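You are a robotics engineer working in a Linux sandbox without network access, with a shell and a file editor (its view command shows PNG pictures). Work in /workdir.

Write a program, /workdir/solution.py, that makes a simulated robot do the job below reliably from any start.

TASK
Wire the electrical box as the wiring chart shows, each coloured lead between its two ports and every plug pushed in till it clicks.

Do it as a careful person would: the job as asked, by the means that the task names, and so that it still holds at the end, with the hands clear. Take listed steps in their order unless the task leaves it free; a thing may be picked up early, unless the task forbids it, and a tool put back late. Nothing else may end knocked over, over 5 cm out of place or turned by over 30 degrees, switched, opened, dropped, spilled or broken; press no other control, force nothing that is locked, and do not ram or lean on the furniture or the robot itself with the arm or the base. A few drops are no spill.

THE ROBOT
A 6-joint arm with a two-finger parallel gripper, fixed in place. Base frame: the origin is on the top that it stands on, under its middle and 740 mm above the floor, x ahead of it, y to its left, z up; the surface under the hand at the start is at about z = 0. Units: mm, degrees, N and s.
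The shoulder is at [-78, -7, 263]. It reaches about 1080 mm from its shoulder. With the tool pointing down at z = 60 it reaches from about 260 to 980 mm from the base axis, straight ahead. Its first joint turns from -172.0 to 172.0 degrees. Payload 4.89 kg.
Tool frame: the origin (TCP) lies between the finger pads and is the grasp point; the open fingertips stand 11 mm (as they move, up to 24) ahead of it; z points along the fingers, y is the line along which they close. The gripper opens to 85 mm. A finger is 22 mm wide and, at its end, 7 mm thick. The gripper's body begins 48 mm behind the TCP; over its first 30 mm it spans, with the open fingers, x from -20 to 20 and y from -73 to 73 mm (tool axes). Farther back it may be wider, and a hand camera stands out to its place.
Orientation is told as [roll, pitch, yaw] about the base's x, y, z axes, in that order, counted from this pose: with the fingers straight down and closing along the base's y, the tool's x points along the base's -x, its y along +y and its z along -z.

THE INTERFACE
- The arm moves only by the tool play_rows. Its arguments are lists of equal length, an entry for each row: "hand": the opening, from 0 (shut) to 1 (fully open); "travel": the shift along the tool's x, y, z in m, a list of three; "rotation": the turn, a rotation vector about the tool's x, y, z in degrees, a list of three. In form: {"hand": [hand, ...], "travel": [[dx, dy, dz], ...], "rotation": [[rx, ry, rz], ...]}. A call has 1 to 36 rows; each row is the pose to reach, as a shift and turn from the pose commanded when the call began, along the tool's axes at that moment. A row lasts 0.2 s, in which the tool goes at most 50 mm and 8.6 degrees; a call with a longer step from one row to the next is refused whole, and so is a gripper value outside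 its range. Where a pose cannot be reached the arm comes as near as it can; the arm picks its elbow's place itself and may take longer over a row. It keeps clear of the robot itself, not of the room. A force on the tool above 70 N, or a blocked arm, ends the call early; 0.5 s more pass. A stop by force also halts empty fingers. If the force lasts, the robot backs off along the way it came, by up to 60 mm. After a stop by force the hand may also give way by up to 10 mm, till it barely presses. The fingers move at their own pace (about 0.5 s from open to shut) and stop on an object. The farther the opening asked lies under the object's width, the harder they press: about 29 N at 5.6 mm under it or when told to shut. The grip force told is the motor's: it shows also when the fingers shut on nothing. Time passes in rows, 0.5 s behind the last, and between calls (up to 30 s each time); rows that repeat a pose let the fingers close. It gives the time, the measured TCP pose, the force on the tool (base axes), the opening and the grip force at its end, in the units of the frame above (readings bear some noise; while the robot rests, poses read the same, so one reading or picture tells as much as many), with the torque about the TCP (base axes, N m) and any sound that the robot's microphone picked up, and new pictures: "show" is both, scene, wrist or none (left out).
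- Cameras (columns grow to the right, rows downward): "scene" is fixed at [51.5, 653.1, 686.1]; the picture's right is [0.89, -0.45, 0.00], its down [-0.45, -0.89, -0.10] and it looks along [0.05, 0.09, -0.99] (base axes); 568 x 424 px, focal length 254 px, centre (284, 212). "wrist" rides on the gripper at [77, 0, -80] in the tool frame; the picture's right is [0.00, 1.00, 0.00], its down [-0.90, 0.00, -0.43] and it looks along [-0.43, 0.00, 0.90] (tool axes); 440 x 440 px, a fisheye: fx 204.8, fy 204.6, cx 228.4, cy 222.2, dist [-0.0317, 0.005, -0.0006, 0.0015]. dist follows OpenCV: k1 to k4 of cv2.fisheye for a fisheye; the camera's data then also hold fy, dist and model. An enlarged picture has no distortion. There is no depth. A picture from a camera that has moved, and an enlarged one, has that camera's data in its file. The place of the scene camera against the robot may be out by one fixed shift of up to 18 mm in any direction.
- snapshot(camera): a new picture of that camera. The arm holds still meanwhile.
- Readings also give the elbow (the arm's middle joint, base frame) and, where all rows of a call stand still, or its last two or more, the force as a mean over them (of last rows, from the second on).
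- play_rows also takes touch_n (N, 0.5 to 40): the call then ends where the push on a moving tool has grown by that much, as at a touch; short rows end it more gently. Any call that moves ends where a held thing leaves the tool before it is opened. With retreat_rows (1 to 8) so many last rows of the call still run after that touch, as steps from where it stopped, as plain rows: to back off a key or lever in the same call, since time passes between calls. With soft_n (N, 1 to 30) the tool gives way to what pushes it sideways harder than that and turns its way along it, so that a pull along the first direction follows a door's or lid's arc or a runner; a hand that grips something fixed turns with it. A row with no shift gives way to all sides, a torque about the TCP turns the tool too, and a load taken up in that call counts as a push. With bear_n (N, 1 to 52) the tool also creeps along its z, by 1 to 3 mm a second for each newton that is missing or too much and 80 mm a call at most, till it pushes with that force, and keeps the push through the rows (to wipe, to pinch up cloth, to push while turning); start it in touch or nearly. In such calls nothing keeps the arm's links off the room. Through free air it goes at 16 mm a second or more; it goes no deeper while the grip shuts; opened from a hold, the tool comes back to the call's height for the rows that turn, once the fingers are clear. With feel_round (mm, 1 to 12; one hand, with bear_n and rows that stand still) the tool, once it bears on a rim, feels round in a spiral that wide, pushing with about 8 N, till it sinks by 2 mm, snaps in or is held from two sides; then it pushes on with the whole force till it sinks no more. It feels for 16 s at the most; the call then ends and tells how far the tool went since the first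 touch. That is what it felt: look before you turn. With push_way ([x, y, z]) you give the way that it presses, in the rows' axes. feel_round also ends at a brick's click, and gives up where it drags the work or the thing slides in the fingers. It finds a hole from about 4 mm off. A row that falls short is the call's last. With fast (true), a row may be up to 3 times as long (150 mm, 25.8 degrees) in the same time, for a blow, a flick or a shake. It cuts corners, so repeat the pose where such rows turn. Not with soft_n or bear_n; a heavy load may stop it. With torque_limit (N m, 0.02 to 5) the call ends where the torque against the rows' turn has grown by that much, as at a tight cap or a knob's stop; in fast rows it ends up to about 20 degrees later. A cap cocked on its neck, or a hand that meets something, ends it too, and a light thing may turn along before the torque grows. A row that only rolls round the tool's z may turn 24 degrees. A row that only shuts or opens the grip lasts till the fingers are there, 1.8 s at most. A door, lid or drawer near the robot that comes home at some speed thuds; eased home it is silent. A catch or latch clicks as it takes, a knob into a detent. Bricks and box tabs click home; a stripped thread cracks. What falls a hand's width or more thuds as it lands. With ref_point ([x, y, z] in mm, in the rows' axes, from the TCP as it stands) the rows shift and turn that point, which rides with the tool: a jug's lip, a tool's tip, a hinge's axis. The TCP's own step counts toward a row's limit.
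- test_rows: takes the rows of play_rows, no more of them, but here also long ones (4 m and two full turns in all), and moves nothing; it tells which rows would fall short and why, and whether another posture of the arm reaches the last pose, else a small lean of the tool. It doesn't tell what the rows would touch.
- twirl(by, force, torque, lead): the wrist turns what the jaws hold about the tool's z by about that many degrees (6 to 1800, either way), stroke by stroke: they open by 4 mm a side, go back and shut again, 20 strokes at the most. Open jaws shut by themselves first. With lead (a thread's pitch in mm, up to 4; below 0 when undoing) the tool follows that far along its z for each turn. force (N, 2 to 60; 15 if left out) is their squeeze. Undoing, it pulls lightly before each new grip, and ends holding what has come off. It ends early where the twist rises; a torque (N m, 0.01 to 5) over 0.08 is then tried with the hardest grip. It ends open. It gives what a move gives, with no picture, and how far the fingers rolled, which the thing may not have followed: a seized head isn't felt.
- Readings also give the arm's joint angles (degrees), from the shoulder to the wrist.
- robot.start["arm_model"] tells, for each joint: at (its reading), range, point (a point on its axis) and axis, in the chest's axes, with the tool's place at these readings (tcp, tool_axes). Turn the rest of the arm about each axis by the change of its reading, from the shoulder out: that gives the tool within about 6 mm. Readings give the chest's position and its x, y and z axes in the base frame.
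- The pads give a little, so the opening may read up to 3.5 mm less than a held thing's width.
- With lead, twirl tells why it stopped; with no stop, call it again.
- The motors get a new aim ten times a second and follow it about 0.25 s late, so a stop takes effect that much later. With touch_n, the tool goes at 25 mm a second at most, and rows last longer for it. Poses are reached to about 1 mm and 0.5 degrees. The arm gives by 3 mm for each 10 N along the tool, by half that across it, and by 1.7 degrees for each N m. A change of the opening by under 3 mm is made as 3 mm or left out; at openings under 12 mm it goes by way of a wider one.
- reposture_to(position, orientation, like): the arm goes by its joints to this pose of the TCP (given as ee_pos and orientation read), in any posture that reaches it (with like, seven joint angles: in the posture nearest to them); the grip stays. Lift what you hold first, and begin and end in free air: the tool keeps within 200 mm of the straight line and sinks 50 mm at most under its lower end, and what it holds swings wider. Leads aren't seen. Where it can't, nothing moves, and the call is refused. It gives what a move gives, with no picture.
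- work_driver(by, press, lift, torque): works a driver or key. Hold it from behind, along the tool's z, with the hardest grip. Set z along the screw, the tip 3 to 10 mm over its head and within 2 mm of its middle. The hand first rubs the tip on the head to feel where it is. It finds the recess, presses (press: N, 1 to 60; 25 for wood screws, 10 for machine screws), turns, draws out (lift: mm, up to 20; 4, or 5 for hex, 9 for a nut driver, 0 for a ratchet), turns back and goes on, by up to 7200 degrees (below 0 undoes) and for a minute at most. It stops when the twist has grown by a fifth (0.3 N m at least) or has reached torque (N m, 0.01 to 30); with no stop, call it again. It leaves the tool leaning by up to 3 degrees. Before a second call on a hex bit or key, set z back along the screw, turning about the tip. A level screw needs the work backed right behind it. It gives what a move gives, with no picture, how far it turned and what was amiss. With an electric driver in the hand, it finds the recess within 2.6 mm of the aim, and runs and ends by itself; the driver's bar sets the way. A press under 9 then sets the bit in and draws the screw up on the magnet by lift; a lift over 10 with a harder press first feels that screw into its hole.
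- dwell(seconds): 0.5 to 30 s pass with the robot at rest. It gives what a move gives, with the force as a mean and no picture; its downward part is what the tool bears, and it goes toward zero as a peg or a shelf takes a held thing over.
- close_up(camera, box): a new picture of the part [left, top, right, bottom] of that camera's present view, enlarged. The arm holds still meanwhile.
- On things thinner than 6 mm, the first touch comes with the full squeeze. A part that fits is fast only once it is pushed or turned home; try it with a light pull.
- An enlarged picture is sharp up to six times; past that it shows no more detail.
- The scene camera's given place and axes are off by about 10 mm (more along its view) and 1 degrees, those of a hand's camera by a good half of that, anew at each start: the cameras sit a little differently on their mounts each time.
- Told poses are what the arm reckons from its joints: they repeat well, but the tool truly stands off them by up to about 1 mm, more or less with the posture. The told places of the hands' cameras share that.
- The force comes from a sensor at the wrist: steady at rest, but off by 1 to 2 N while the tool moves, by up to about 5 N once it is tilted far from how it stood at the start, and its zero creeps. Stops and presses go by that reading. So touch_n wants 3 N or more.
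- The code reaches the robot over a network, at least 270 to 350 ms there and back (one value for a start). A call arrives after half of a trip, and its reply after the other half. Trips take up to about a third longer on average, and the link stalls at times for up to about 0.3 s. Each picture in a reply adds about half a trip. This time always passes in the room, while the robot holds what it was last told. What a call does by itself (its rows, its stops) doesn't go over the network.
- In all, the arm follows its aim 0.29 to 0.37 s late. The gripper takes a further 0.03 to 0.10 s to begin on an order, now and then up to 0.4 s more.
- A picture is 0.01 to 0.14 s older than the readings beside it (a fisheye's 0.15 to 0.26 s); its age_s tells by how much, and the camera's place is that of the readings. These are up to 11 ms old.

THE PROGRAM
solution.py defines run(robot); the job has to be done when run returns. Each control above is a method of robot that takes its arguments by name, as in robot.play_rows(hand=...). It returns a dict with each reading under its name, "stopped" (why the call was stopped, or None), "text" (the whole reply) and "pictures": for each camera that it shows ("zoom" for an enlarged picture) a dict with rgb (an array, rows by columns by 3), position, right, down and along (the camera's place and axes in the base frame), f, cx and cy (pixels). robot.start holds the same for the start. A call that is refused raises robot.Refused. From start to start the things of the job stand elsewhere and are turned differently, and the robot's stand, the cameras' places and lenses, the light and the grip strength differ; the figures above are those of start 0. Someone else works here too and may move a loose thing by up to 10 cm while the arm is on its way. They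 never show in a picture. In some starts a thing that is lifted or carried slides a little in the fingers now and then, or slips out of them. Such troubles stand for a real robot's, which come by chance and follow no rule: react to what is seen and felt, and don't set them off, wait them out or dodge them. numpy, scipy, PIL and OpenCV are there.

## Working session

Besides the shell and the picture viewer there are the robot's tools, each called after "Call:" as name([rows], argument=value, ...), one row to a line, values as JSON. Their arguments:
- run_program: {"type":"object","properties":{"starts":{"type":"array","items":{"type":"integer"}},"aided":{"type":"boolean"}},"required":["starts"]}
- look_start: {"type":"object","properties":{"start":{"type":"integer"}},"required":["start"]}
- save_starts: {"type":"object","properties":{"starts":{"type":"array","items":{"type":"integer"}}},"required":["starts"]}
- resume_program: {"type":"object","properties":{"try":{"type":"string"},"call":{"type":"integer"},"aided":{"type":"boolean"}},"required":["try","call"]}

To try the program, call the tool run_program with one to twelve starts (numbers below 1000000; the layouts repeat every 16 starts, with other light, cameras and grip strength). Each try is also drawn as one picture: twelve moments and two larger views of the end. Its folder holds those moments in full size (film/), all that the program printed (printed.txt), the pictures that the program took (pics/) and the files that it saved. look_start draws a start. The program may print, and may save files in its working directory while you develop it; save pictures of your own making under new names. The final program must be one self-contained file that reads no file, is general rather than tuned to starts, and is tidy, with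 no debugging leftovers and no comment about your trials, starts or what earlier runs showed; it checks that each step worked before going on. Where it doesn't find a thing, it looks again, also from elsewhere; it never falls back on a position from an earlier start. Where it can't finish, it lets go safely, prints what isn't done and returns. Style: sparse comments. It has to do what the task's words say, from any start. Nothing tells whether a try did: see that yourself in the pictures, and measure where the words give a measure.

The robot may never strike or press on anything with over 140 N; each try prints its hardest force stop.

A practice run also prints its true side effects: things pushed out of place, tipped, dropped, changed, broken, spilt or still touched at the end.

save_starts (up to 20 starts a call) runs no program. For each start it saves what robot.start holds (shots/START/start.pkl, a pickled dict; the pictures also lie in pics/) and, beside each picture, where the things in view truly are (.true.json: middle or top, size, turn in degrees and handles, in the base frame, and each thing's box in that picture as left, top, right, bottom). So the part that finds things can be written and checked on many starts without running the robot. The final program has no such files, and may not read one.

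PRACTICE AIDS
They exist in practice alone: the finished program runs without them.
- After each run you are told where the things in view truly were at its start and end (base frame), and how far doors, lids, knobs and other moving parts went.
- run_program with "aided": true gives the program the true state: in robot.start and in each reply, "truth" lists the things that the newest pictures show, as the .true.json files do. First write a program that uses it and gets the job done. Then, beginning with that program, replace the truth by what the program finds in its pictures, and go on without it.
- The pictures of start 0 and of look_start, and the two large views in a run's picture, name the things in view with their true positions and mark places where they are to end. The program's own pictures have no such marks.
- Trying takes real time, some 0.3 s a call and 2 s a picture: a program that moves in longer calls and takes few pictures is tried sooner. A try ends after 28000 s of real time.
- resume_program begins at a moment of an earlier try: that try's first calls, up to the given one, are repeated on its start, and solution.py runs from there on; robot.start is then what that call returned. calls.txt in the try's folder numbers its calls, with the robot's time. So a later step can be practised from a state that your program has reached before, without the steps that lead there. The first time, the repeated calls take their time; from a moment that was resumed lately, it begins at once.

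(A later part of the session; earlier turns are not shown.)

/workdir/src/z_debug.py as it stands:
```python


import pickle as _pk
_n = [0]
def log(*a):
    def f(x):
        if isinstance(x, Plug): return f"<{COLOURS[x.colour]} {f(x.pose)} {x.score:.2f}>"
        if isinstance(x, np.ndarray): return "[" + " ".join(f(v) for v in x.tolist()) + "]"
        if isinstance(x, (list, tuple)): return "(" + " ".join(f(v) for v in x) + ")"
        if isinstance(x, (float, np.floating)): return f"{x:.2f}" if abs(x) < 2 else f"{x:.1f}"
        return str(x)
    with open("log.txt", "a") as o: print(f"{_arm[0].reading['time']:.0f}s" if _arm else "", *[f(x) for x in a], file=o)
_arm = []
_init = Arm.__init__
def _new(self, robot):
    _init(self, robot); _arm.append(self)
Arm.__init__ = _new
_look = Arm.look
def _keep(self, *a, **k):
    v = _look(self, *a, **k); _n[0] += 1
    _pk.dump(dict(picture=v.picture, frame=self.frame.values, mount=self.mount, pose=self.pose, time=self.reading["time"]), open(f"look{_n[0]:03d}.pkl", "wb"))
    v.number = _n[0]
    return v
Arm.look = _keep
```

Call:
run_program(starts=[16,18])

```text
start 16: the program crashed; ended at 4 s after 2 calls; force stops 0; side effects: none; picture: runs/014_start16/film.png
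truly, at the start (base frame, mm): green lead middle [96.0, 807.0, 3.0]; green plug middle [192.0, 818.0, 7.0], turned -82.0 degrees; green plug middle [199.0, 766.0, 7.0], turned -82.0 degrees; red lead middle [-41.0, 712.0, 3.0]; red plug middle [39.0, 783.0, 7.0], turned -62.0 degrees; red plug middle [63.0, 737.0, 7.0], turned -62.0 degrees; orange lead middle [72.0, 682.0, 3.0]; orange plug middle [174.0, 715.0, 7.0], turned -86.0 degrees; orange plug middle [178.0, 663.0, 7.0], turned -86.0 degrees; yellow lead middle [83.0, 548.0, 3.0]; yellow plug middle [189.0, 553.0, 7.0], turned -102.0 degrees; yellow plug middle [179.0, 502.0, 7.0], turned -102.0 degrees; blue lead middle [32.0, 446.0, 3.0]; blue plug middle [139.0, 457.0, 7.0], turned -98.0 degrees; blue plug middle [131.0, 406.0, 7.0], turned -98.0 degrees; white lead middle [-32.0, 356.0, 3.0]
truly, at the end (base frame, mm): green lead middle [96.0, 807.0, 3.0]; green plug middle [192.0, 818.0, 7.0], turned -82.0 degrees; green plug middle [199.0, 766.0, 7.0], turned -82.0 degrees; red lead middle [-41.0, 712.0, 3.0]; red plug middle [39.0, 783.0, 7.0], turned -62.0 degrees; red plug middle [63.0, 737.0, 7.0], turned -62.0 degrees; orange lead middle [72.0, 682.0, 3.0]; orange plug middle [174.0, 715.0, 7.0], turned -86.0 degrees; orange plug middle [178.0, 663.0, 7.0], turned -86.0 degrees; yellow lead middle [83.0, 548.0, 3.0]; yellow plug middle [189.0, 553.0, 7.0], turned -102.0 degrees; yellow plug middle [179.0, 502.0, 7.0], turned -102.0 degrees; blue lead middle [32.0, 446.0, 3.0]; blue plug middle [139.0, 457.0, 7.0], turned -98.0 degrees; blue plug middle [131.0, 406.0, 7.0], turned -98.0 degrees; white lead middle [-32.0, 356.0, 3.0]
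Traceback (most recent call last):
  File "solution.py", line 1191, in run
    job = Job(arm)
  File "solution.py", line 901, in __init__
    find_box(arm)
    ~~~~~~~~^^^^^
  File "solution.py", line 503, in find_box
    view = arm.look(PORTS, 30)
  File "solution.py", line 1215, in _keep
    v = _look(self, *a, **k); _n[0] += 1
  File "solution.py", line 394, in look
    self.aim = self.measured()
               ~~~~~~~~~~~~~^^
  File "solution.py", line 214, in measured
    angles = Rot.from_euler("xyz", self.reading["orientation"], degrees=True)
                                   ~~~~~~~~~~~~^^^^^^^^^^^^^^^
KeyError: 'orientation'

start 18: the program crashed; ended at 6 s after 2 calls; force stops 0; side effects: none; picture: runs/014_start18/film.png
truly, at the start (base frame, mm): green lead middle [941.0, -114.0, 3.0]; green plug middle [997.0, -206.0, 7.0], turned -163.0 degrees; green plug middle [947.0, -221.0, 7.0], turned -163.0 degrees; red lead middle [839.0, -72.0, 3.0]; red plug middle [896.0, -162.0, 7.0], turned -162.0 degrees; red plug middle [847.0, -178.0, 7.0], turned -162.0 degrees; orange lead middle [745.0, -70.0, 3.0]; orange plug middle [791.0, -167.0, 7.0], turned -168.0 degrees; orange plug middle [740.0, -177.0, 7.0], turned -168.0 degrees; yellow lead middle [567.0, -74.0, 3.0]; yellow plug middle [593.0, -178.0, 7.0], turned 180.0 degrees; yellow plug middle [541.0, -178.0, 7.0], turned 180.0 degrees; blue lead middle [321.0, -71.0, 3.0]; blue plug middle [354.0, -173.0, 7.0], turned -176.0 degrees; blue plug middle [302.0, -177.0, 7.0], turned -176.0 degrees; white lead middle [233.0, -126.0, 3.0]
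truly, at the end (base frame, mm): green lead middle [941.0, -114.0, 3.0]; green plug middle [997.0, -206.0, 7.0], turned -163.0 degrees; green plug middle [947.0, -221.0, 7.0], turned -163.0 degrees; red lead middle [839.0, -72.0, 3.0]; red plug middle [896.0, -162.0, 7.0], turned -162.0 degrees; red plug middle [847.0, -178.0, 7.0], turned -162.0 degrees; orange lead middle [745.0, -70.0, 3.0]; orange plug middle [791.0, -167.0, 7.0], turned -168.0 degrees; orange plug middle [740.0, -177.0, 7.0], turned -168.0 degrees; yellow lead middle [567.0, -74.0, 3.0]; yellow plug middle [593.0, -178.0, 7.0], turned 180.0 degrees; yellow plug middle [541.0, -178.0, 7.0], turned 180.0 degrees; blue lead middle [321.0, -71.0, 3.0]; blue plug middle [354.0, -173.0, 7.0], turned -176.0 degrees; blue plug middle [302.0, -177.0, 7.0], turned -176.0 degrees; white lead middle [233.0, -126.0, 3.0]
Traceback (most recent call last):
  File "solution.py", line 1191, in run
    job = Job(arm)
  File "solution.py", line 901, in __init__
    find_box(arm)
    ~~~~~~~~^^^^^
  File "solution.py", line 503, in find_box
    view = arm.look(PORTS, 30)
  File "solution.py", line 1215, in _keep
    v = _look(self, *a, **k); _n[0] += 1
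  File "solution.py", line 394, in look
    self.aim = self.measured()
               ~~~~~~~~~~~~~^^
  File "solution.py", line 214, in measured
    angles = Rot.from_euler("xyz", self.reading["orientation"], degrees=True)
                                   ~~~~~~~~~~~~^^^^^^^^^^^^^^^
KeyError: 'orientation'
```

```bash
cd /workdir; head -c 6000 runs/014_start16/log.txt
```

```text
head: cannot open 'runs/014_start16/log.txt' for reading: No such file or directory
```

```bash
cd /workdir && ls && cat mk.sh && wc -l src/* && cat src/a_base.py src/b_arm.py
```

```text
ba.py
ba2.py
cal6.pkl
cal6b.pkl
dump.py
exp1.py
exp2.py
exp3.py
expc.py
lib.py
m1.py
m2.py
m3.py
matf.py
mk.sh
mont.py
off.py
pics
runs
shots
solution.py
src
start0
t1.py
t2.py
t3.py
t4.py
t5.py
tile.py
v
cat src/[a-h]_*.py ${1:+src/$1.py} src/z_debug.py > solution.py && python3 -c "import ast;ast.parse(open('solution.py').read())" && python3 -m pyflakes solution.py 2>/dev/null | head
  161 src/a_base.py
  234 src/b_arm.py
  133 src/c_bench.py
  215 src/d_plugs.py
   53 src/e_chart.py
   84 src/f_table.py
  315 src/g_job.py
   37 src/x_collect.py
   34 src/x_t.py
   24 src/z_debug.py
 1290 total
"""Wires the electrical box: reads the chart, then plugs each lead into its two ports.

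Work is done in a bench frame: origin on the table under the middle of the port face,
x into the box, y to the left, z up. A pose is (x, y, z, heading, tilt, roll), in mm and degrees.
"""
import collections
import functools
import itertools
import math

import cv2
import numpy as np
from numpy.lib.stride_tricks import sliding_window_view
from scipy.optimize import least_squares, linear_sum_assignment
from scipy.spatial.transform import Rotation as Rot

COLOURS = ("red", "orange", "yellow", "green", "blue", "white")
WHITE = COLOURS.index("white")
HUES = np.array([4.0, 36.0, 54.0, 146.0, -150.0])
PORT_NAMES = ("1", "2", "3", "4", "5", "6", "COMP", "FAN", "PUMP", "VALVE", "FLOW", "ALARM")
PORTS = np.array([[0.0, pitch * (2.5 - i), z] for pitch, z in ((64, 40), (76, 106)) for i in range(6)])
MAT_HALF = (145.0, 420.0)
MAT_MIDDLE = -165.0
TABLE_EDGE = -340.0
BODY = np.array([16.0, 9.0, 7.0])
NOSE = np.array([5.0, 5.4, 3.4])
FINGER_TIP = 23.5
FINGER_HALF = 11.0
FULL_OPEN = 85.0
TILT = 35.0
DOWN = np.diag([-1.0, 1.0, -1.0])
UP = np.array([0.0, 0.0, 1.0])


class Trouble(Exception):
    """A step did not work; the caller looks again and decides anew."""


def unit(v):
    return v / np.linalg.norm(v, axis=-1, keepdims=True)


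def wrap(angle):
    return (angle + 180.0) % 360.0 - 180.0


def ahead(heading):
    return np.array([math.cos(math.radians(heading)), math.sin(math.radians(heading)), 0.0])


def turn(angles):
    """Axes (forward, left, up) for rows of (heading, tilt, roll); tilt lifts the front."""
    a = np.asarray(angles, float)
    return Rot.from_euler("ZXY", np.stack([a[..., 0], a[..., 2], -a[..., 1]], -1), degrees=True).as_matrix()


def angles_of(axes):
    heading, roll, dip = Rot.from_matrix(axes).as_euler("ZXY", degrees=True)
    return np.array([heading, -dip, roll])


def tool_axes(pose):
    return turn(np.asarray(pose, float)[..., 3:]) @ DOWN


def ramp(values, low, high):
    return np.clip((values - low) / (high - low), 0, 1)


def pose_at(point, heading=0.0, tilt=0.0, roll=0.0):
    return np.array([*point, heading, tilt, roll], float)


def shifted(pose, by):
    return np.concatenate([pose[:3] + by, pose[3:]])


def compose(pose, local):
    axes = turn(pose[3:])
    return np.concatenate([pose[:3] + axes @ local[:3], angles_of(axes @ turn(local[3:]))])


def inverse(pose):
    axes = turn(pose[3:]).T
    return np.concatenate([-axes @ pose[:3], angles_of(axes)])


def raised(pose, height):
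    return shifted(pose, UP * max(0.0, height - pose[2]))


def grid(origin, along_u, along_v, width, height):
    u, v = np.meshgrid(np.arange(width), np.arange(height))
    return np.asarray(origin, float) + u[..., None] * np.asarray(along_u) + v[..., None] * np.asarray(along_v)


def pixels(image, uv):
    """Bilinear values of an image at any array of pixel positions."""
    flat = np.ascontiguousarray(uv, np.float32).reshape(-1, 2)
    padded = np.concatenate([flat, np.zeros((-len(flat) % 512, 2), np.float32)]).reshape(-1, 512, 2)
    out = cv2.remap(image, padded, None, cv2.INTER_LINEAR, borderMode=cv2.BORDER_REPLICATE)
    return out.reshape(-1, *image.shape[2:])[:len(flat)].reshape(*uv.shape[:-1], *image.shape[2:])


class Block:
    """A box that the arm has to stay out of."""

    def __init__(self, low, high, pose=(0, 0, 0, 0, 0, 0)):
        self.low, self.high = np.array(low, float), np.array(high, float)
        self.place, self.axes = np.array(pose[:3], float), turn(pose[3:])

    def distance(self, points):
        local = (points - self.place) @ self.axes
        return np.linalg.norm(np.maximum(np.maximum(self.low - local, local - self.high), 0), axis=-1)


class Frame:
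    """Where the bench lies in the robot's base frame."""

    def __init__(self, x=0.0, y=0.0, z=0.0, heading=0.0):
        self.values = np.array([x, y, z, heading], float)
        self.origin = self.values[:3]
        self.axes = turn([heading, 0, 0])


class View:
    """A picture with its camera, in a given frame and with a correction of the camera's mount."""

    def __init__(self, picture, frame, mount=None):
        self.picture = picture
        self.rgb = picture.get("rgb")
        axes = np.stack([picture["right"], picture["down"], picture["along"]], 1).astype(float)
        place = np.array(picture["position"], float)
        if mount is not None:
            place = place + axes @ mount[:3]
            axes = axes @ Rot.from_rotvec(mount[3:], degrees=True).as_matrix()
        self.place = frame.axes.T @ (place - frame.origin)
        self.axes = frame.axes.T @ axes
        self.focal = np.array([picture["f"], picture.get("fy", picture["f"])], float)
        self.centre = np.array([picture["cx"], picture["cy"]], float)
        self.dist = picture["dist"] if picture.get("model") == "fisheye" else None

    def project(self, points):
        p = (np.asarray(points, float) - self.place) @ self.axes
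        if self.dist is None:
            return self.centre + self.focal * p[..., :2] / np.maximum(p[..., 2:], 1.0)
        radius = np.linalg.norm(p[..., :2], axis=-1, keepdims=True) + 1e-9
        angle = np.arctan2(radius, p[..., 2:])
        bent = angle * np.polyval([*self.dist[::-1], 1.0], angle ** 2)
        return self.centre + self.focal * p[..., :2] * bent / radius

    def sees(self, points, margin=2.0):
        uv = self.project(points)
        size = np.array(self.rgb.shape[1::-1])
        seen = np.all((uv > margin) & (uv < size - 1 - margin), -1) & ((points - self.place) @ self.axes[:, 2] > 20)
        if self.dist is not None:
            seen &= np.linalg.norm(uv - self.centre, axis=-1) < 0.48 * size[0]
        return seen

    def sample(self, points, image=None):
        return pixels(self.rgb if image is None else image, self.project(points))


# ---------------------------------------------------------------- the arm

HOME = np.array([-170.0, 0.0, 220.0, 0.0, 10.0, 0.0])


def hand_spheres(opening):
    """Rows of (x, y, z, radius) in tool axes that cover the hand behind the pads."""
    half = opening / 2
    rows = [(0, 0, -78, 24), (0, 0, -115, 40), (0, 0, -150, 40), (0, 0, -190, 42),
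            (84, 0, -92, 24), (55, 0, -115, 10), (-43, 0, -98, 18), (-43, 0, -116, 18)]
    for side, x in itertools.product((-1, 1), (-8, 8)):
        rows += [(0.5 * x, side * (half + 7), -2, 8), (x, side * (half + 12), -20, 12),
                 (x, side * (half + 24), -27, 11), (x, side * (half / 2 + 39), -48, 12),
                 (x, side * (half / 4 + 55), -70, 13), (x, side * 28, -76, 14)]
    return np.array(rows, float)


class Arm:
    """Moves the tool along checked paths and takes pictures with the wrist camera."""

    def __init__(self, robot):
        self.robot = robot
        self.reading = robot.start
        self.frame = Frame()
        self.mount = np.zeros(6)
        self.opening = min(FULL_OPEN, robot.start["grip_width"])
        self.aim = self.measured()
        self.heard = ""
        self.solids = []
        self.lens = {k: v for k, v in robot.start["pictures"]["wrist"].items() if k != "rgb"}
        self.size = robot.start["pictures"]["wrist"]["rgb"].shape[0]
        camera = View(self.lens, self.frame)
        self.camera_place = self.aim[1].T @ (camera.place - self.aim[0])
        self.camera_axes = self.aim[1].T @ camera.axes
        self._measure_links(robot.start)

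    def _measure_links(self, start):
        model = start["arm_model"]
        base, shoulder, _, elbow, wrist1, wrist2, flange = np.array(model["point"]) + start["chest position"]
        side, tool = np.array(model["axis"][1]), np.array(model["axis"][6])
        wrist3 = flange - tool * ((flange - wrist2) @ tool)
        self.base = base
        self.upper = np.linalg.norm(np.cross(elbow - shoulder, side))
        self.fore = np.linalg.norm(np.cross(wrist1 - elbow, side))
        self.offsets = [(p - base) @ side for p in (shoulder, elbow, wrist3)]
        self.wrist = np.linalg.norm(wrist3 - wrist2)
        self.tool = np.linalg.norm(np.array(model["tcp"]) + start["chest position"] - wrist3)
        self.ranges = np.array(model["range"], float)

    def measured(self):
        angles = Rot.from_euler("xyz", self.reading["orientation"], degrees=True)
        return np.array(self.reading["ee_pos"], float), angles.as_matrix() @ DOWN

    def to_base(self, poses):
        return np.asarray(poses)[..., :3] @ self.frame.axes.T + self.frame.origin, self.frame.axes @ tool_axes(poses)

    def to_bench(self, place, axes):
        return self.unwound(np.concatenate([self.frame.axes.T @ (place - self.frame.origin),
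                                            angles_of(self.frame.axes.T @ axes @ DOWN)]))

    @property
    def pose(self):
        return self.to_bench(*self.measured())

    @property
    def width(self):
        return self.reading["grip_width"]

    @property
    def force(self):
        return self.frame.axes.T @ np.array(self.reading.get("mean force", self.reading["ft_force"]), float)

    def solve(self, poses):
        """Inverse kinematics in the start's posture: joint angles and spheres along the links."""
        place, axes = self.to_base(np.atleast_2d(poses))
        along = axes[:, :, 2]
        wrist3 = place - self.tool * along
        out = wrist3 - self.base
        swing = np.arctan2(out[:, 1], out[:, 0]) - np.arcsin(np.clip(self.offsets[2] / np.hypot(*out[:, :2].T), -1, 1))
        radial = np.stack([np.cos(swing), np.sin(swing), 0 * swing], 1)
        side = np.cross(UP, radial)
        link = unit(np.cross(along, side))
        wrist2 = wrist3 - self.wrist * link
        reach, rise = np.sum((wrist2 - self.base) * radial, 1), wrist2[:, 2] - self.base[2]
        cosine = (reach ** 2 + rise ** 2 - self.upper ** 2 - self.fore ** 2) / (2 * self.upper * self.fore)
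        bend = np.arccos(np.clip(cosine, -1, 1))
        lean = np.arctan2(reach, rise) - np.arctan2(self.fore * np.sin(bend), self.upper + self.fore * np.cos(bend))
        roll = np.arctan2(np.sum(along * np.cross(link, -axes[:, :, 0]), 1), np.sum(link * -axes[:, :, 0], 1))
        elbow = self.base + self.upper * (radial * np.sin(lean)[:, None] + UP * np.cos(lean)[:, None])
        wrist1 = wrist2 - side * (self.offsets[2] - self.offsets[1])
        centres = [wrist3, wrist3 - 15 * along, wrist2, wrist2 - 15 * link, wrist1, wrist1 - 15 * side,
                   (wrist1 + wrist2) / 2] + [wrist1 + t * (elbow - wrist1) for t in (0.15, 0.3, 0.45, 0.6)]
        centres = (np.stack(centres, 1) - self.frame.origin) @ self.frame.axes
        return np.degrees(np.stack([swing, lean, bend, roll], 1)), centres

    def unwound(self, pose):
        """The same pose, with its heading counted so that the last joint stays within its range."""
        pose = np.array(pose, float)
        swing, _, _, roll = self.solve(pose)[0][0]
        straight = swing - roll - self.frame.values[3]
        pose[3] = straight + wrap(pose[3] - straight)
        return pose

    def within_joints(self, poses):
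        joints = self.solve(poses)[0]
        limits = self.ranges[[0, 1, 3, 6]] + [[2, -2], [2, -2], [10, 0], [2, -2]]
        return bool(np.all(joints > limits[:, 0]) and np.all(joints < limits[:, 1]))

    def clearance(self, poses, opening, tips=False):
        """The least distance of the links and the hand, with or without its fingertips, from table and solids."""
        poses = np.atleast_2d(poses)
        links, hand = self.solve(poses)[1], hand_spheres(opening)
        if tips:
            hand = np.concatenate([hand, [(x, y * (opening / 2 + 3), 18, 7) for x in (-6, 6) for y in (-1, 1)]])
        centres = np.concatenate([poses[:, None, :3] + hand[:, :3] @ tool_axes(poses).transpose(0, 2, 1), links], 1)
        radii = np.concatenate([hand[:, 3], np.full(links.shape[1], 58.0)])
        return float(np.min([centres[..., 2] - radii] + [solid.distance(centres) - radii for solid in self.solids]))

    def line(self, start, poses, step, swing=7.0):
        """Rows through the poses, eased at both ends."""
        points = np.array([start] + [self.unwound(p) for p in poses])
        change = np.diff(points, axis=0)
        cost = np.maximum(np.linalg.norm(change[:, :3], axis=1) / step, np.linalg.norm(change[:, 3:], axis=1) / swing)
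        knots = np.concatenate([[0], np.cumsum(cost + 1e-6)])
        count = math.ceil(knots[-1])
        pace = np.ones(count) if count < 3 else np.concatenate([[0.3, 0.7], np.ones(count - 2), [0.7, 0.3]])
        at = np.cumsum(pace) / pace.sum() * knots[-1]
        return np.stack([np.interp(at, knots, column) for column in points.T], 1)

    def _relative(self, rows, opening):
        place, axes = self.to_base(rows)
        return dict(hand=[float(np.clip(opening / FULL_OPEN, 0, 1))] * len(rows),
                    travel=((place - self.aim[0]) @ self.aim[1] / 1000).tolist(),
                    rotation=Rot.from_matrix(self.aim[1].T @ axes).as_rotvec(degrees=True).tolist())

    def reaches(self, poses):
        """Asks the robot whether it can go through the poses without meeting itself."""
        if not self.within_joints(poses):
            return False
        rows = [self.to_bench(*self.aim)]
        for pose in poses:
            change = self.unwound(pose) - rows[-1]
            parts = 1 + int(abs(change[3]) // 80)
            rows += [rows[-1] + change * (k + 1) / parts for k in range(parts)]
        try:
            return "fall short" not in self.robot.test_rows(**self._relative(np.array(rows[1:]), self.opening))["text"]
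        except self.robot.Refused:
            return False

    def route(self, goal, opening, then=(), heights=(150, 230, 90, 300)):
        """A clear way to a pose over the leads, from where further poses can be reached too; or None."""
        start = self.to_bench(*self.aim)
        margin = min(12.0, self.clearance([start, goal], opening, True) - 1.0)
        if not self.within_joints([goal, *then]) or self.clearance(goal, opening, True) < 5:
            return None
        ways = [[raised(start, height), raised(goal, height), goal] for height in heights]
        ways.insert(0 if np.linalg.norm(goal[:3] - start[:3]) < 60 else 1, [goal])
        ways += [[raised(start, 150), HOME, raised(goal, 150), goal], [HOME, goal]]
        clear = (way for way in ways if self.clearance(self.line(start, way, 15.0), opening, True) > margin)
        return next((way for way in itertools.islice(clear, 4) if self.reaches([*way, *then])), None)

    def travel(self, goal, opening, **options):
        way = self.route(goal, opening, **options)
        return way is not None and not self.follow(way, opening=opening, rest=2)

    def _play(self, rows, **options):
        self.reading = self.robot.play_rows(**self._relative(rows, self.opening), **options)
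        text = self.reading["text"]
        self.heard += " ".join(line for line in text.splitlines() if line.startswith("heard"))
        stopped = self.reading["stopped"] or ("out of reach" if "out of reach" in text else None)
        self.aim = self.measured() if stopped or "bear_n" in options else self.to_base(rows[-1])
        return stopped

    def follow(self, poses, step=45.0, swing=7.0, opening=None, rest=0, **options):
        """Goes through the poses; returns why it was stopped, or None."""
        if opening is not None:
            self.opening = opening
        rows = self.line(self.to_bench(*self.aim), poses, step, swing)
        rows = np.concatenate([rows, np.repeat(rows[-1:], rest, 0)])
        while len(rows):
            count = min(36, len(rows))
            while abs(rows[count - 1, 3] - rows[0, 3]) > 140:
                count -= 1
            stopped = self._play(rows[:count], **options)
            if stopped:
                return stopped
            rows = rows[count:]
        return None

    def go(self, poses, **options):
        stopped = self.follow(poses, **options)
        if stopped:
            raise Trouble(stopped)

    def settle(self, pose, tolerance=0.35):
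        """Takes out what is left between the tool and a pose that it has just been sent to."""
        for _ in range(2):
            error = self.pose - self.unwound(pose)
            if np.linalg.norm(error[:3]) < tolerance and np.abs(error[3:]).max() < 0.4:
                break
            self.aim = self.measured()
            self.go([pose], rest=2)

    def grip(self, opening):
        self.opening = opening
        self._play(np.repeat([self.to_bench(*self.aim)], 3, 0))

    def press(self, way, force, rows=5, **options):
        """Stands still and bears with the force along a way given in the bench frame."""
        way = self.aim[1].T @ self.frame.axes @ way
        return self._play(np.repeat([self.to_bench(*self.aim)], rows, 0), bear_n=force, push_way=way.tolist(), **options)

    def camera(self, pose=None):
        """The wrist camera at a pose, without a picture."""
        place, axes = self.measured() if pose is None else self.to_base(pose)
        right, down, along = (axes @ self.camera_axes).T
        lens = dict(self.lens, position=place + axes @ self.camera_place, right=right, down=down, along=along)
        return View(lens, self.frame, self.mount)

    def snapshot(self):
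        return View(self.robot.snapshot(camera="wrist")["pictures"]["wrist"], self.frame, self.mount)

    def look(self, points, margin=4.0):
        """An enlarged wrist picture that takes in the points; the arm is at rest and free."""
        uv = self.camera().project(points).reshape(-1, 2)
        low, high = uv.min(0), uv.max(0)
        half = float(np.clip((high - low).max() / 2 + margin, self.size / 12, self.size * 0.3))
        u, v = np.clip((low + high) / 2, half, self.size - half)
        reply = self.robot.close_up(camera="wrist", box=[int(u - half), int(v - half), int(u + half), int(v + half)])
        self.reading = reply
        self.aim = self.measured()
        return View(reply["pictures"]["zoom"], self.frame, self.mount)
```

```bash
cd /workdir && cat src/f_table.py src/g_job.py src/z_debug.py
```

```text
# ---------------------------------------------------------------- the leads on the table, and where to take hold

MAP = grid([TABLE_EDGE, -480, 3], [1, 0, 0], [0, 1, 0], 340, 960)
GRASP_OPENING = 28.0


class Table:
    """The loose plugs, and a map of the cords, from pictures taken at one place above the mat."""

    def __init__(self, sights, spans, wanted, seated, solids):
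        found = [plug for sight, (low, high) in zip(sights, spans) for colour in np.flatnonzero(wanted)
                 for plug in find_plugs(sight, colour, (TABLE_EDGE + 5, low), (70, high), seated, solids)]
        found = [plug for plug in distinct(found) if plug.score > (0.6 if plug.colour == WHITE else 0.4)]
        self.plugs = [plug for colour, count in enumerate(wanted) for plug in [p for p in found if p.colour == colour][:count]]
        self.masks = np.max([sight.leads(MAP) for sight in sights], 0) > 0.5

    def crossings(self, colour):
        """How often other leads lie over this one."""
        own = self.masks[colour].astype(np.uint8)
        for plug in self.plugs:
            if plug.colour == colour:
                ends = (plug.points([[-12, 0, 0], [-27, 0, 0]]) - MAP[0, 0])[:, :2].round().astype(int)
                cv2.line(own, *map(tuple, ends), 1, 5)
        others = cv2.dilate(np.delete(self.masks, colour, 0).any(0).astype(np.uint8), np.ones((5, 5)))
        _, pieces, stats, _ = cv2.connectedComponentsWithStats(own)
        joined = cv2.connectedComponents(own | others)[1]
        groups = [joined[pieces == k][0] for k in np.flatnonzero(stats[:, 4] > 30)[1:]]
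        return len(groups) - len(set(groups))

    def litter(self, colour, start, end, width):
        """The area of other leads, in square centimetres, within a band on the table."""
        band = np.zeros(MAP.shape[:2], np.uint8)
        cv2.line(band, *(tuple((np.array(p[:2]) - MAP[0, 0, :2]).astype(int)) for p in (start, end)), 1, width)
        return float(np.delete(self.masks, colour, 0).any(0)[band > 0].sum()) / 100


class Grasp:
    """A way to take a plug: the tool's lean, its turn, how far forward, and how high the fingertips stay."""

    def __init__(self, tilt, roll, flip, along, low):
        self.lean, self.along, self.low = (flip, tilt, roll), along, low
        self.cost = (abs(tilt - TILT) / 40 + abs(roll) / 15 + flip / 400 + abs(along + 1.5) / 16 + low / 20)

    def pose(self, plug, level=False):
        """The tool in the plug's axes; with level, as it is once the pads have squared the plug up."""
        flip, tilt, roll = self.lean
        pose = pose_at((0, 0, 0), flip, tilt, 0 if level else roll)
        across, closing, along = tool_axes(pose).T
        height = self.low + FINGER_HALF * abs(across[2]) + 18 * abs(closing[2]) - plug.half_height
        return shifted(pose, [self.along, 0, height] + 0.1 * tilt * ahead(flip) - FINGER_TIP * along)

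    def obstruction(self, plug, around):
        """How much lies where the fingers would come down and close."""
        cords, bodies, cover = around
        pose = self.pose(plug, True)
        across, _, along = tool_axes(pose).T
        x, y = NEAR[..., 0], np.abs(NEAR[..., 1])

        def under(height):
            offset = np.stack([x, 0 * x, 0 * x + height - plug.half_height], -1) - pose[:3]
            return (np.abs(offset @ across) < FINGER_HALF + 1.5) & (offset @ along < FINGER_TIP + 0.5)
        swept = (y > plug.half_width) & (y < GRASP_OPENING / 2 + 9)
        low, high = under(4.2) * (self.low < 4.2), under(8) | under(13)
        return float(np.sum(swept * (cords * (low / 12 + high / 250) + bodies * high / 8) + cover * high / 15))


NEAR = grid([-45, -30, 0], [1, 0, 0], [0, 1, 0], 91, 61)
GRASPS = [Grasp(tilt, 0, 0, along, low) for tilt in (35, 29, 41) for along in (-1.5, -6) for low in (1.5, 5.2)]
GRASPS += [Grasp(*values) for values in itertools.product((15, 0, -15, -30), (0, -10, 10, -20, 20), (0, 180), (0, -13, 13), (1.5, 5.2))]


def surroundings(plug, sight, others):
    """Maps round a plug, in its axes: cords beside it, other plugs beside it, and cords over it."""
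    ground = plug.place * [1, 1, 0] + NEAR @ turn([plug.heading, 0, 0]).T
    cords = sight.leads(ground + 3 * UP, [plug]).max(0)
    bodies = cv2.morphologyEx(sight.leads(ground + 11 * UP, [plug]).max(0), cv2.MORPH_OPEN, np.ones((10, 10)))
    for other in others:
        local = (ground + other.place[2] * UP - other.place) @ other.axes
        bodies = np.maximum(bodies, (np.abs(local[..., 0] - 2) < 24) & (np.abs(local[..., 1]) < BODY[1]))
    on_top = sight.leads(ground + (plug.place[2] + plug.half_height + 2) * UP)
    strange = np.delete(on_top, plug.colour, 0).max(0) * (on_top[plug.colour] < 0.3)
    return cords, bodies, cv2.erode(strange, np.ones((2, 2))) * (np.abs(NEAR[..., 0]) < 15) * (np.abs(NEAR[..., 1]) < 6)


# ---------------------------------------------------------------- the job

SEATED = -16.5
LINED_UP = -44.0
HANG = 400.0
SURVEY_POSES = ((-93, 0, 350, 0, 0, 0), (-130, 90, 330, 15, 0, 0), (-130, -90, 300, -15, 0, 0))


def plug_at(port, depth):
    return pose_at(PORTS[port] + [depth, 0, 0])


class Job:
    def __init__(self, arm):
        self.arm = arm
        self.seated = {}
        self.failures = collections.Counter()
        self.grip = None
        find_box(arm)
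        if not any(arm.travel(np.array(pose, float), FULL_OPEN) for pose in SURVEY_POSES):
            raise Trouble("there is no way to a place above the mat")
        self.tint = neutral_tint(arm.look(GROUND))
        self.wiring = read_chart(arm, self.tint)
        self.furniture = list(arm.solids)
        log("chart", self.wiring.ravel(), arm.solids[-1].place)

    def look(self, points, margin=4.0):
        return Sight(self.arm.look(points, margin), self.tint)

    def open_ports(self, colour):
        return [port for port in self.wiring[colour] if port not in self.seated]

    def note(self, port, plug):
        """Records a plug as seated in a port, or with None that the port is empty."""
        self.seated.pop(port, None)
        if plug is not None:
            self.seated[port] = plug
        self.arm.solids = self.furniture + [Block((-30, -9, -7), (16, 9, 7), plug.pose) for plug in self.seated.values()]

    def survey(self, vantage):
        for k in range(len(SURVEY_POSES)):
            if self.arm.travel(np.array(SURVEY_POSES[(vantage + k) % len(SURVEY_POSES)], float), FULL_OPEN):
                break
        else:
            raise Trouble("there is no way to a place above the mat")
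        reach = 470 if vantage == 0 else 540
        spans = [(135, reach), (-165, 165), (-reach, -135)]
        self.sights = [self.look(np.array([[x, y, 0] for x in (TABLE_EDGE, 50) for y in span])) for span in spans]
        wanted = [len(self.open_ports(colour)) for colour in range(len(COLOURS))]
        self.table = Table(self.sights, spans, wanted, list(self.seated.values()), self.furniture)
        log("survey", self.sights[0].view.number, *self.table.plugs)

    def landing(self, colour, port):
        """The cost of the freest place to lay a lead's loose end in front of a port, and its y."""
        y = PORTS[port, 1]
        return min((self.table.litter(colour, (-230, at), (-150, at), 80) + 0.5 * self.table.litter(colour, (-150, at), (-60, y), 30)
                    + abs(at - 1.45 * y) / 40, at) for at in np.clip(y + np.arange(-100, 101, 20), -240, 240))

    def grasps(self, plug, sight, port):
        """The clear grasps of a plug with their costs, best first; one that needs a second pick costs more."""
        others = [other for other in self.table.plugs if np.linalg.norm(other.place - plug.place) > 14]
        around = surroundings(plug, sight, others)
        rated = [(grasp.cost + grasp.obstruction(plug, around) + 2.0 * (plug.on_side or grasp.lean[1] < 25), grasp) for grasp in GRASPS]
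        for cost, grasp in sorted(rated, key=lambda pair: pair[0]):
            pose = compose(plug.upright, grasp.pose(plug))
            if self.arm.within_joints([pose, shifted(pose, 45 * UP)]) and self.arm.clearance(pose, GRASP_OPENING) > 8:
                yield cost, grasp

    def choose(self):
        """The next plug and its port. The lower row comes first, since plugs above would be in the hand's way."""
        options = []
        for plug in self.table.plugs:
            ports = self.open_ports(plug.colour)
            sight = min(self.sights, key=lambda s: np.linalg.norm(s.view.project(plug.place) - len(s.light) / 2))
            cost = next(self.grasps(plug, sight, ports[0]), (30.0,))[0] + 3 * max(0, 0.8 - plug.score)
            cost += 2.0 * self.table.crossings(plug.colour) + 1.5 * self.failures[plug.colour] + 3.0 * self.failures[self.spot(plug)]
            if len(ports) == 2:
                cost += 0.3 * self.landing(plug.colour, ports[0])[0]
            options.append((cost + 100 * (ports[0] > 5), plug, ports[0]))
        log("costs", [(COLOURS[p.colour], c % 100, self.table.crossings(p.colour)) for c, p, _ in options])
        return min(options, key=lambda option: option[0], default=(0, None, None))[1:]

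    @staticmethod
    def spot(plug):
        return (plug.colour, *np.round(plug.place[:2] / 25))

    def examine(self, plug):
        """Looks at a plug from nearby."""
        inward = unit(np.array([-170, 0, 0]) - plug.place * [1, 1, 0] + 1e-3)
        views = itertools.product((0, 60, 120), (plug.heading, 0), (130, 190))
        if not any(self.arm.travel(pose_at(plug.place + inward * aside + UP * height - ahead(heading) * 10, heading, 10), GRASP_OPENING)
                   for aside, heading, height in views):
            raise Trouble("there is no way to look at the plug")
        sight = self.look(plug.place + CORNERS * [58, 58, 0])
        found = find_plugs(sight, plug.colour, plug.place[:2] - 25, plug.place[:2] + 25, list(self.seated.values()), self.furniture)
        found = [p for p in found if p.score > (0.7 if p.colour == WHITE else 0.45)]
        log("examine", sight.view.number, *found)
        if not found:
            raise Trouble("the plug is not where it was")
        return settle_plug(found[0], [sight]), sight

    def pick(self, plug, port):
        """Takes hold of a plug; returns it as it lay."""
        arm = self.arm
        plug, sight = self.examine(plug)
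        refused = set()
        for cost, grasp in self.grasps(plug, sight, port):
            pose = compose(plug.upright, grasp.pose(plug))
            if grasp.lean not in refused and arm.travel(shifted(pose, 45 * UP), GRASP_OPENING, then=[pose]):
                break
            refused.add(grasp.lean)
        else:
            raise Trouble("no grasp reaches the plug")
        nearer = self.look(plug.place + CORNERS * [30, 30, 7])
        again = fit_plug(plug, [nearer], (1.5, 1.5, 0, 2, 0, 0), (1.0, 0.35))
        if again.score < 0.55 * plug.score or np.linalg.norm(again.place - plug.place) > 5:
            raise Trouble("the plug has been moved")
        plug = settle_plug(plug, [sight, nearer])
        pose = compose(plug.upright, grasp.pose(plug))
        log("grasp", nearer.view.number, plug, again.score, cost, grasp.lean, grasp.along, grasp.low)
        arm.go([shifted(pose, 18 * UP)], step=15)
        arm.go([pose], step=5, touch_n=6)
        arm.grip(0)
        log("width", arm.width, arm.pose - arm.unwound(pose), arm.force)
        if abs(arm.width - 2 * plug.half_width) > 1.8:
            raise Trouble("the fingers did not close on the plug alone")
        self.grip = grasp.pose(plug, True)
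        return plug

    def move_plug(self, poses, **options):
        """Carries the held plug through poses of its own."""
        stopped = self.arm.follow([compose(pose, self.grip) for pose in poses], **options)
        if self.arm.width < 10:
            self.grip = None
            raise Trouble("the plug slipped out")
        return stopped

    def carry(self, plug, ways):
        """Carries the plug along the first of the ways that is clear."""
        arm = self.arm
        for way in ways:
            poses = [compose(pose, self.grip) for pose in way]
            if arm.clearance(arm.line(poses[0], poses[1:], 15.0), 18) > 4 and arm.reaches(poses):
                log("carry", *way)
                stopped = self.move_plug(way, step=30, rest=2)
                if stopped:
                    raise Trouble(stopped)
                return
        raise Trouble("there is no way to carry the plug")

    def hanging_ways(self, plug, lane, goal):
        """Ways that lift a loose lead clear of the others and lay its other end down in a lane."""
        lifted = shifted(plug.upright, 45 * UP)
        for inward, height in itertools.product((0.0, 0.4, 0.8), (HANG, HANG - 70)):
            middle = np.array([np.clip(plug.place[0], -200, -110), plug.place[1] * (1 - inward), 0])
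            at = lane * (1 - inward / 2)
            yield [lifted, pose_at(middle + height * UP, plug.heading * (1 - inward)), pose_at((-120, at, height)),
                   pose_at((-170, at, 210)), shifted(goal, [-60, 0, 40]), goal]

    def tethered_ways(self, plug, anchor, goal):
        """Ways from the table to a place in front of the box that keep the cord slack."""
        toward = (PORTS[anchor] + [-130, 0, 0] - plug.place) * [1, 1, 0]
        lifted = shifted(plug.upright, 25 * UP + 0.05 * toward)
        high = max(goal[2] + 40, 100)
        for share in (0.3, 0.7):
            yield [lifted, shifted(plug.upright, 90 * UP + share * toward), pose_at((min(goal[0], -120), goal[1], high)),
                   shifted(goal, [-35 * (goal[2] > 30), 0, 15]), goal]

    def suits(self, port):
        """Whether the hand, as it holds the plug, can push it home."""
        pose = compose(plug_at(port, SEATED), self.grip)
        across, _, along = tool_axes(pose).T
        front = pose[0] + FINGER_TIP * along[0] + FINGER_HALF * abs(across[0])
        return front < -1.5 and abs(wrap(pose[3])) < 20 and self.arm.within_joints(pose) and self.arm.clearance(pose, 18) > 4

    def check_grip(self, colour):
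        """Sees how the plug sits in the fingers; returns how far that moved its nose."""
        expected = Plug(colour, compose(self.arm.pose, inverse(self.grip)))
        sight = self.look(expected.points(CORNERS * [24, 16, 16]))
        expected = Plug(colour, compose(self.arm.pose, inverse(self.grip)))
        rest = expected.pose, np.array([2, 0.5, 1, 1, 2, 1])
        fits = [fit_plug(Plug(colour, expected.pose + [0, 0, 0, 0, tilt, 0]), [sight], (spread, 0.4, spread, 0.5, 2 * spread, 0.5),
                         (2.0, 1.0, 0.5, 0.3), rest) for tilt, spread in ((0, 1.0), (-10, 4.0), (10, 4.0))]
        held = max(fits, key=lambda fit: fit.score)
        log("held", sight.view.number, held.pose - expected.pose, [f.score for f in fits], self.arm.width)
        if held.score < 0.2:
            raise Trouble("the plug was not seen in the fingers")
        self.grip = compose(inverse(held.pose), self.arm.pose)
        return np.linalg.norm((held.points([26, 0, 0]) - expected.points([26, 0, 0]))[1:])

    def depth(self):
        return compose(self.arm.pose, inverse(self.grip))[0]

    def push_home(self, port):
        """Pushes the held plug in; true if it clicked."""
        arm = self.arm
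        arm.heard = ""
        stopped = self.move_plug([plug_at(port, SEATED + 3.5)], step=2.5, touch_n=13, rest=1)
        log("push", stopped, self.depth(), arm.force, arm.heard)
        if "snap" not in arm.heard and self.depth() > SEATED - 6:
            arm.press([1, 0, 0], 28)
            log("press", self.depth(), arm.force, arm.heard)
        return "snap" in arm.heard or self.depth() > SEATED - 1

    def insert(self, colour, port):
        for offset in ((0, 0), (0, 0), (0, 0.9), (0, -0.9), (0.9, 0), (-0.9, 0)):
            for _ in range(3):
                moved = self.check_grip(colour)
                if not self.suits(port):
                    raise Trouble("the plug has slid too far in the fingers")
                self.grip = shifted(self.grip, [0, *offset])
                near = plug_at(port, LINED_UP + 10 * (moved < 2))
                self.move_plug([near], step=8, rest=2)
                if moved < 2:
                    break
            self.arm.settle(compose(near, self.grip))
            if self.push_home(port):
                self.release()
                return
            self.move_plug([plug_at(port, LINED_UP)], step=6, rest=2)
        raise Trouble("the plug did not go in")

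    def release(self):
        """Opens the fingers where they are and draws them back."""
        arm = self.arm
        arm.grip(GRASP_OPENING)
        self.grip = None
        pose = arm.to_bench(*arm.aim)
        arm.follow([shifted(pose, -45 * tool_axes(pose)[:, 2])], step=15, rest=2)

    def lay_down(self, plug, place):
        """Sets the held plug on the table; one that lay on its side is rolled over."""
        pose = place.copy()
        pose[2] = BODY[2] + 0.5
        if plug.on_side:
            pose[2], pose[5] = 22.0, 52.0 * (-1) ** self.failures["side"]
            self.failures["side"] += 1
        while self.arm.clearance(compose(pose, self.grip), GRASP_OPENING) < 4:
            pose[2] += 2
        self.move_plug([shifted(pose, 12 * UP)], step=15)
        self.move_plug([pose], step=4, touch_n=4)
        self.release()

    def free_place(self, plug, anchor):
        """A place in easy reach with little else on it."""
        middle = plug.place[1] / 2 if anchor is None else PORTS[anchor, 1]
        places = itertools.product((-130, -160, -190), np.clip(middle + np.arange(-100, 101, 20), -220, 220))
        x, y = min(places, key=lambda p: self.table.litter(plug.colour, (p[0] - 25, p[1]), (p[0] + 10, p[1]), 70)
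                   + abs(p[0] + 160) / 100 + abs(p[1] - plug.place[1]) / 200)
        return pose_at((x, y, 30))

    def transfer(self, plug, port):
        anchor = next((other for other in self.wiring[plug.colour] if other in self.seated), None)
        plug = self.held = self.pick(plug, port)
        direct = not plug.on_side and self.suits(port)
        goal = plug_at(port, LINED_UP) if direct else self.free_place(plug, anchor)
        if anchor is not None:
            self.carry(plug, self.tethered_ways(plug, anchor, goal))
        else:
            self.carry(plug, self.hanging_ways(plug, self.landing(plug.colour, port)[1] if direct else goal[1], goal))
        if not direct:
            self.lay_down(plug, goal)
            return
        self.insert(plug.colour, port)
        home = Plug(plug.colour, plug_at(port, SEATED))
        sight = self.look(home.points(CORNERS * [26, 18, 16]))
        seen = fit_plug(home, [sight], (2.5, 0.3, 0.3, 0.5, 0.5, 0), (1.5, 0.7, 0.35))
        log("seated", sight.view.number, port, seen.pose - home.pose, seen.score)
        self.note(port, home)

    def recover(self):
        """Lays down what is still held and lifts the hand clear."""
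        arm = self.arm
        if self.grip is not None and arm.width > 10:
            now = compose(arm.pose, inverse(self.grip))
            place = now if now[2] < 25 else pose_at((min(now[0], -140), now[1], 30))
            try:
                self.move_plug([pose_at((place[0], place[1], now[2]), now[3]), place], step=25)
                self.lay_down(self.held, place)
            except Trouble:
                pass
        self.grip = None
        arm.grip(max(GRASP_OPENING, arm.width + 8))
        pose = arm.pose
        arm.follow([shifted(pose, -40 * tool_axes(pose)[:, 2])], step=20)

    def work(self):
        vantage = 0
        for _ in range(40):
            if len(self.seated) == len(PORTS):
                return
            plug = None
            try:
                self.survey(vantage)
                plug, port = self.choose()
                vantage = 0 if plug is not None else vantage + 1
                if plug is not None:
                    log("next", plug, port)
                    self.transfer(plug, port)
            except Trouble as trouble:
                log("TROUBLE", trouble)
                if plug is not None:
                    self.failures.update([plug.colour, self.spot(plug)])
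                self.recover()


def run(robot):
    arm = Arm(robot)
    job = Job(arm)
    job.work()
    arm.travel(np.array(SURVEY_POSES[0], float), FULL_OPEN)
    arm.look(PORTS, 20)
    print("seated", len(job.seated), dict(job.failures))


import pickle as _pk
_n = [0]
def log(*a):
    def f(x):
        if isinstance(x, Plug): return f"<{COLOURS[x.colour]} {f(x.pose)} {x.score:.2f}>"
        if isinstance(x, np.ndarray): return "[" + " ".join(f(v) for v in x.tolist()) + "]"
        if isinstance(x, (list, tuple)): return "(" + " ".join(f(v) for v in x) + ")"
        if isinstance(x, (float, np.floating)): return f"{x:.2f}" if abs(x) < 2 else f"{x:.1f}"
        return str(x)
    with open("log.txt", "a") as o: print(f"{_arm[0].reading['time']:.0f}s" if _arm else "", *[f(x) for x in a], file=o)
_arm = []
_init = Arm.__init__
def _new(self, robot):
    _init(self, robot); _arm.append(self)
Arm.__init__ = _new
_look = Arm.look
def _keep(self, *a, **k):
    v = _look(self, *a, **k); _n[0] += 1
    _pk.dump(dict(picture=v.picture, frame=self.frame.values, mount=self.mount, pose=self.pose, time=self.reading["time"]), open(f"look{_n[0]:03d}.pkl", "wb"))
    v.number = _n[0]
    return v
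Arm.look = _keep
```

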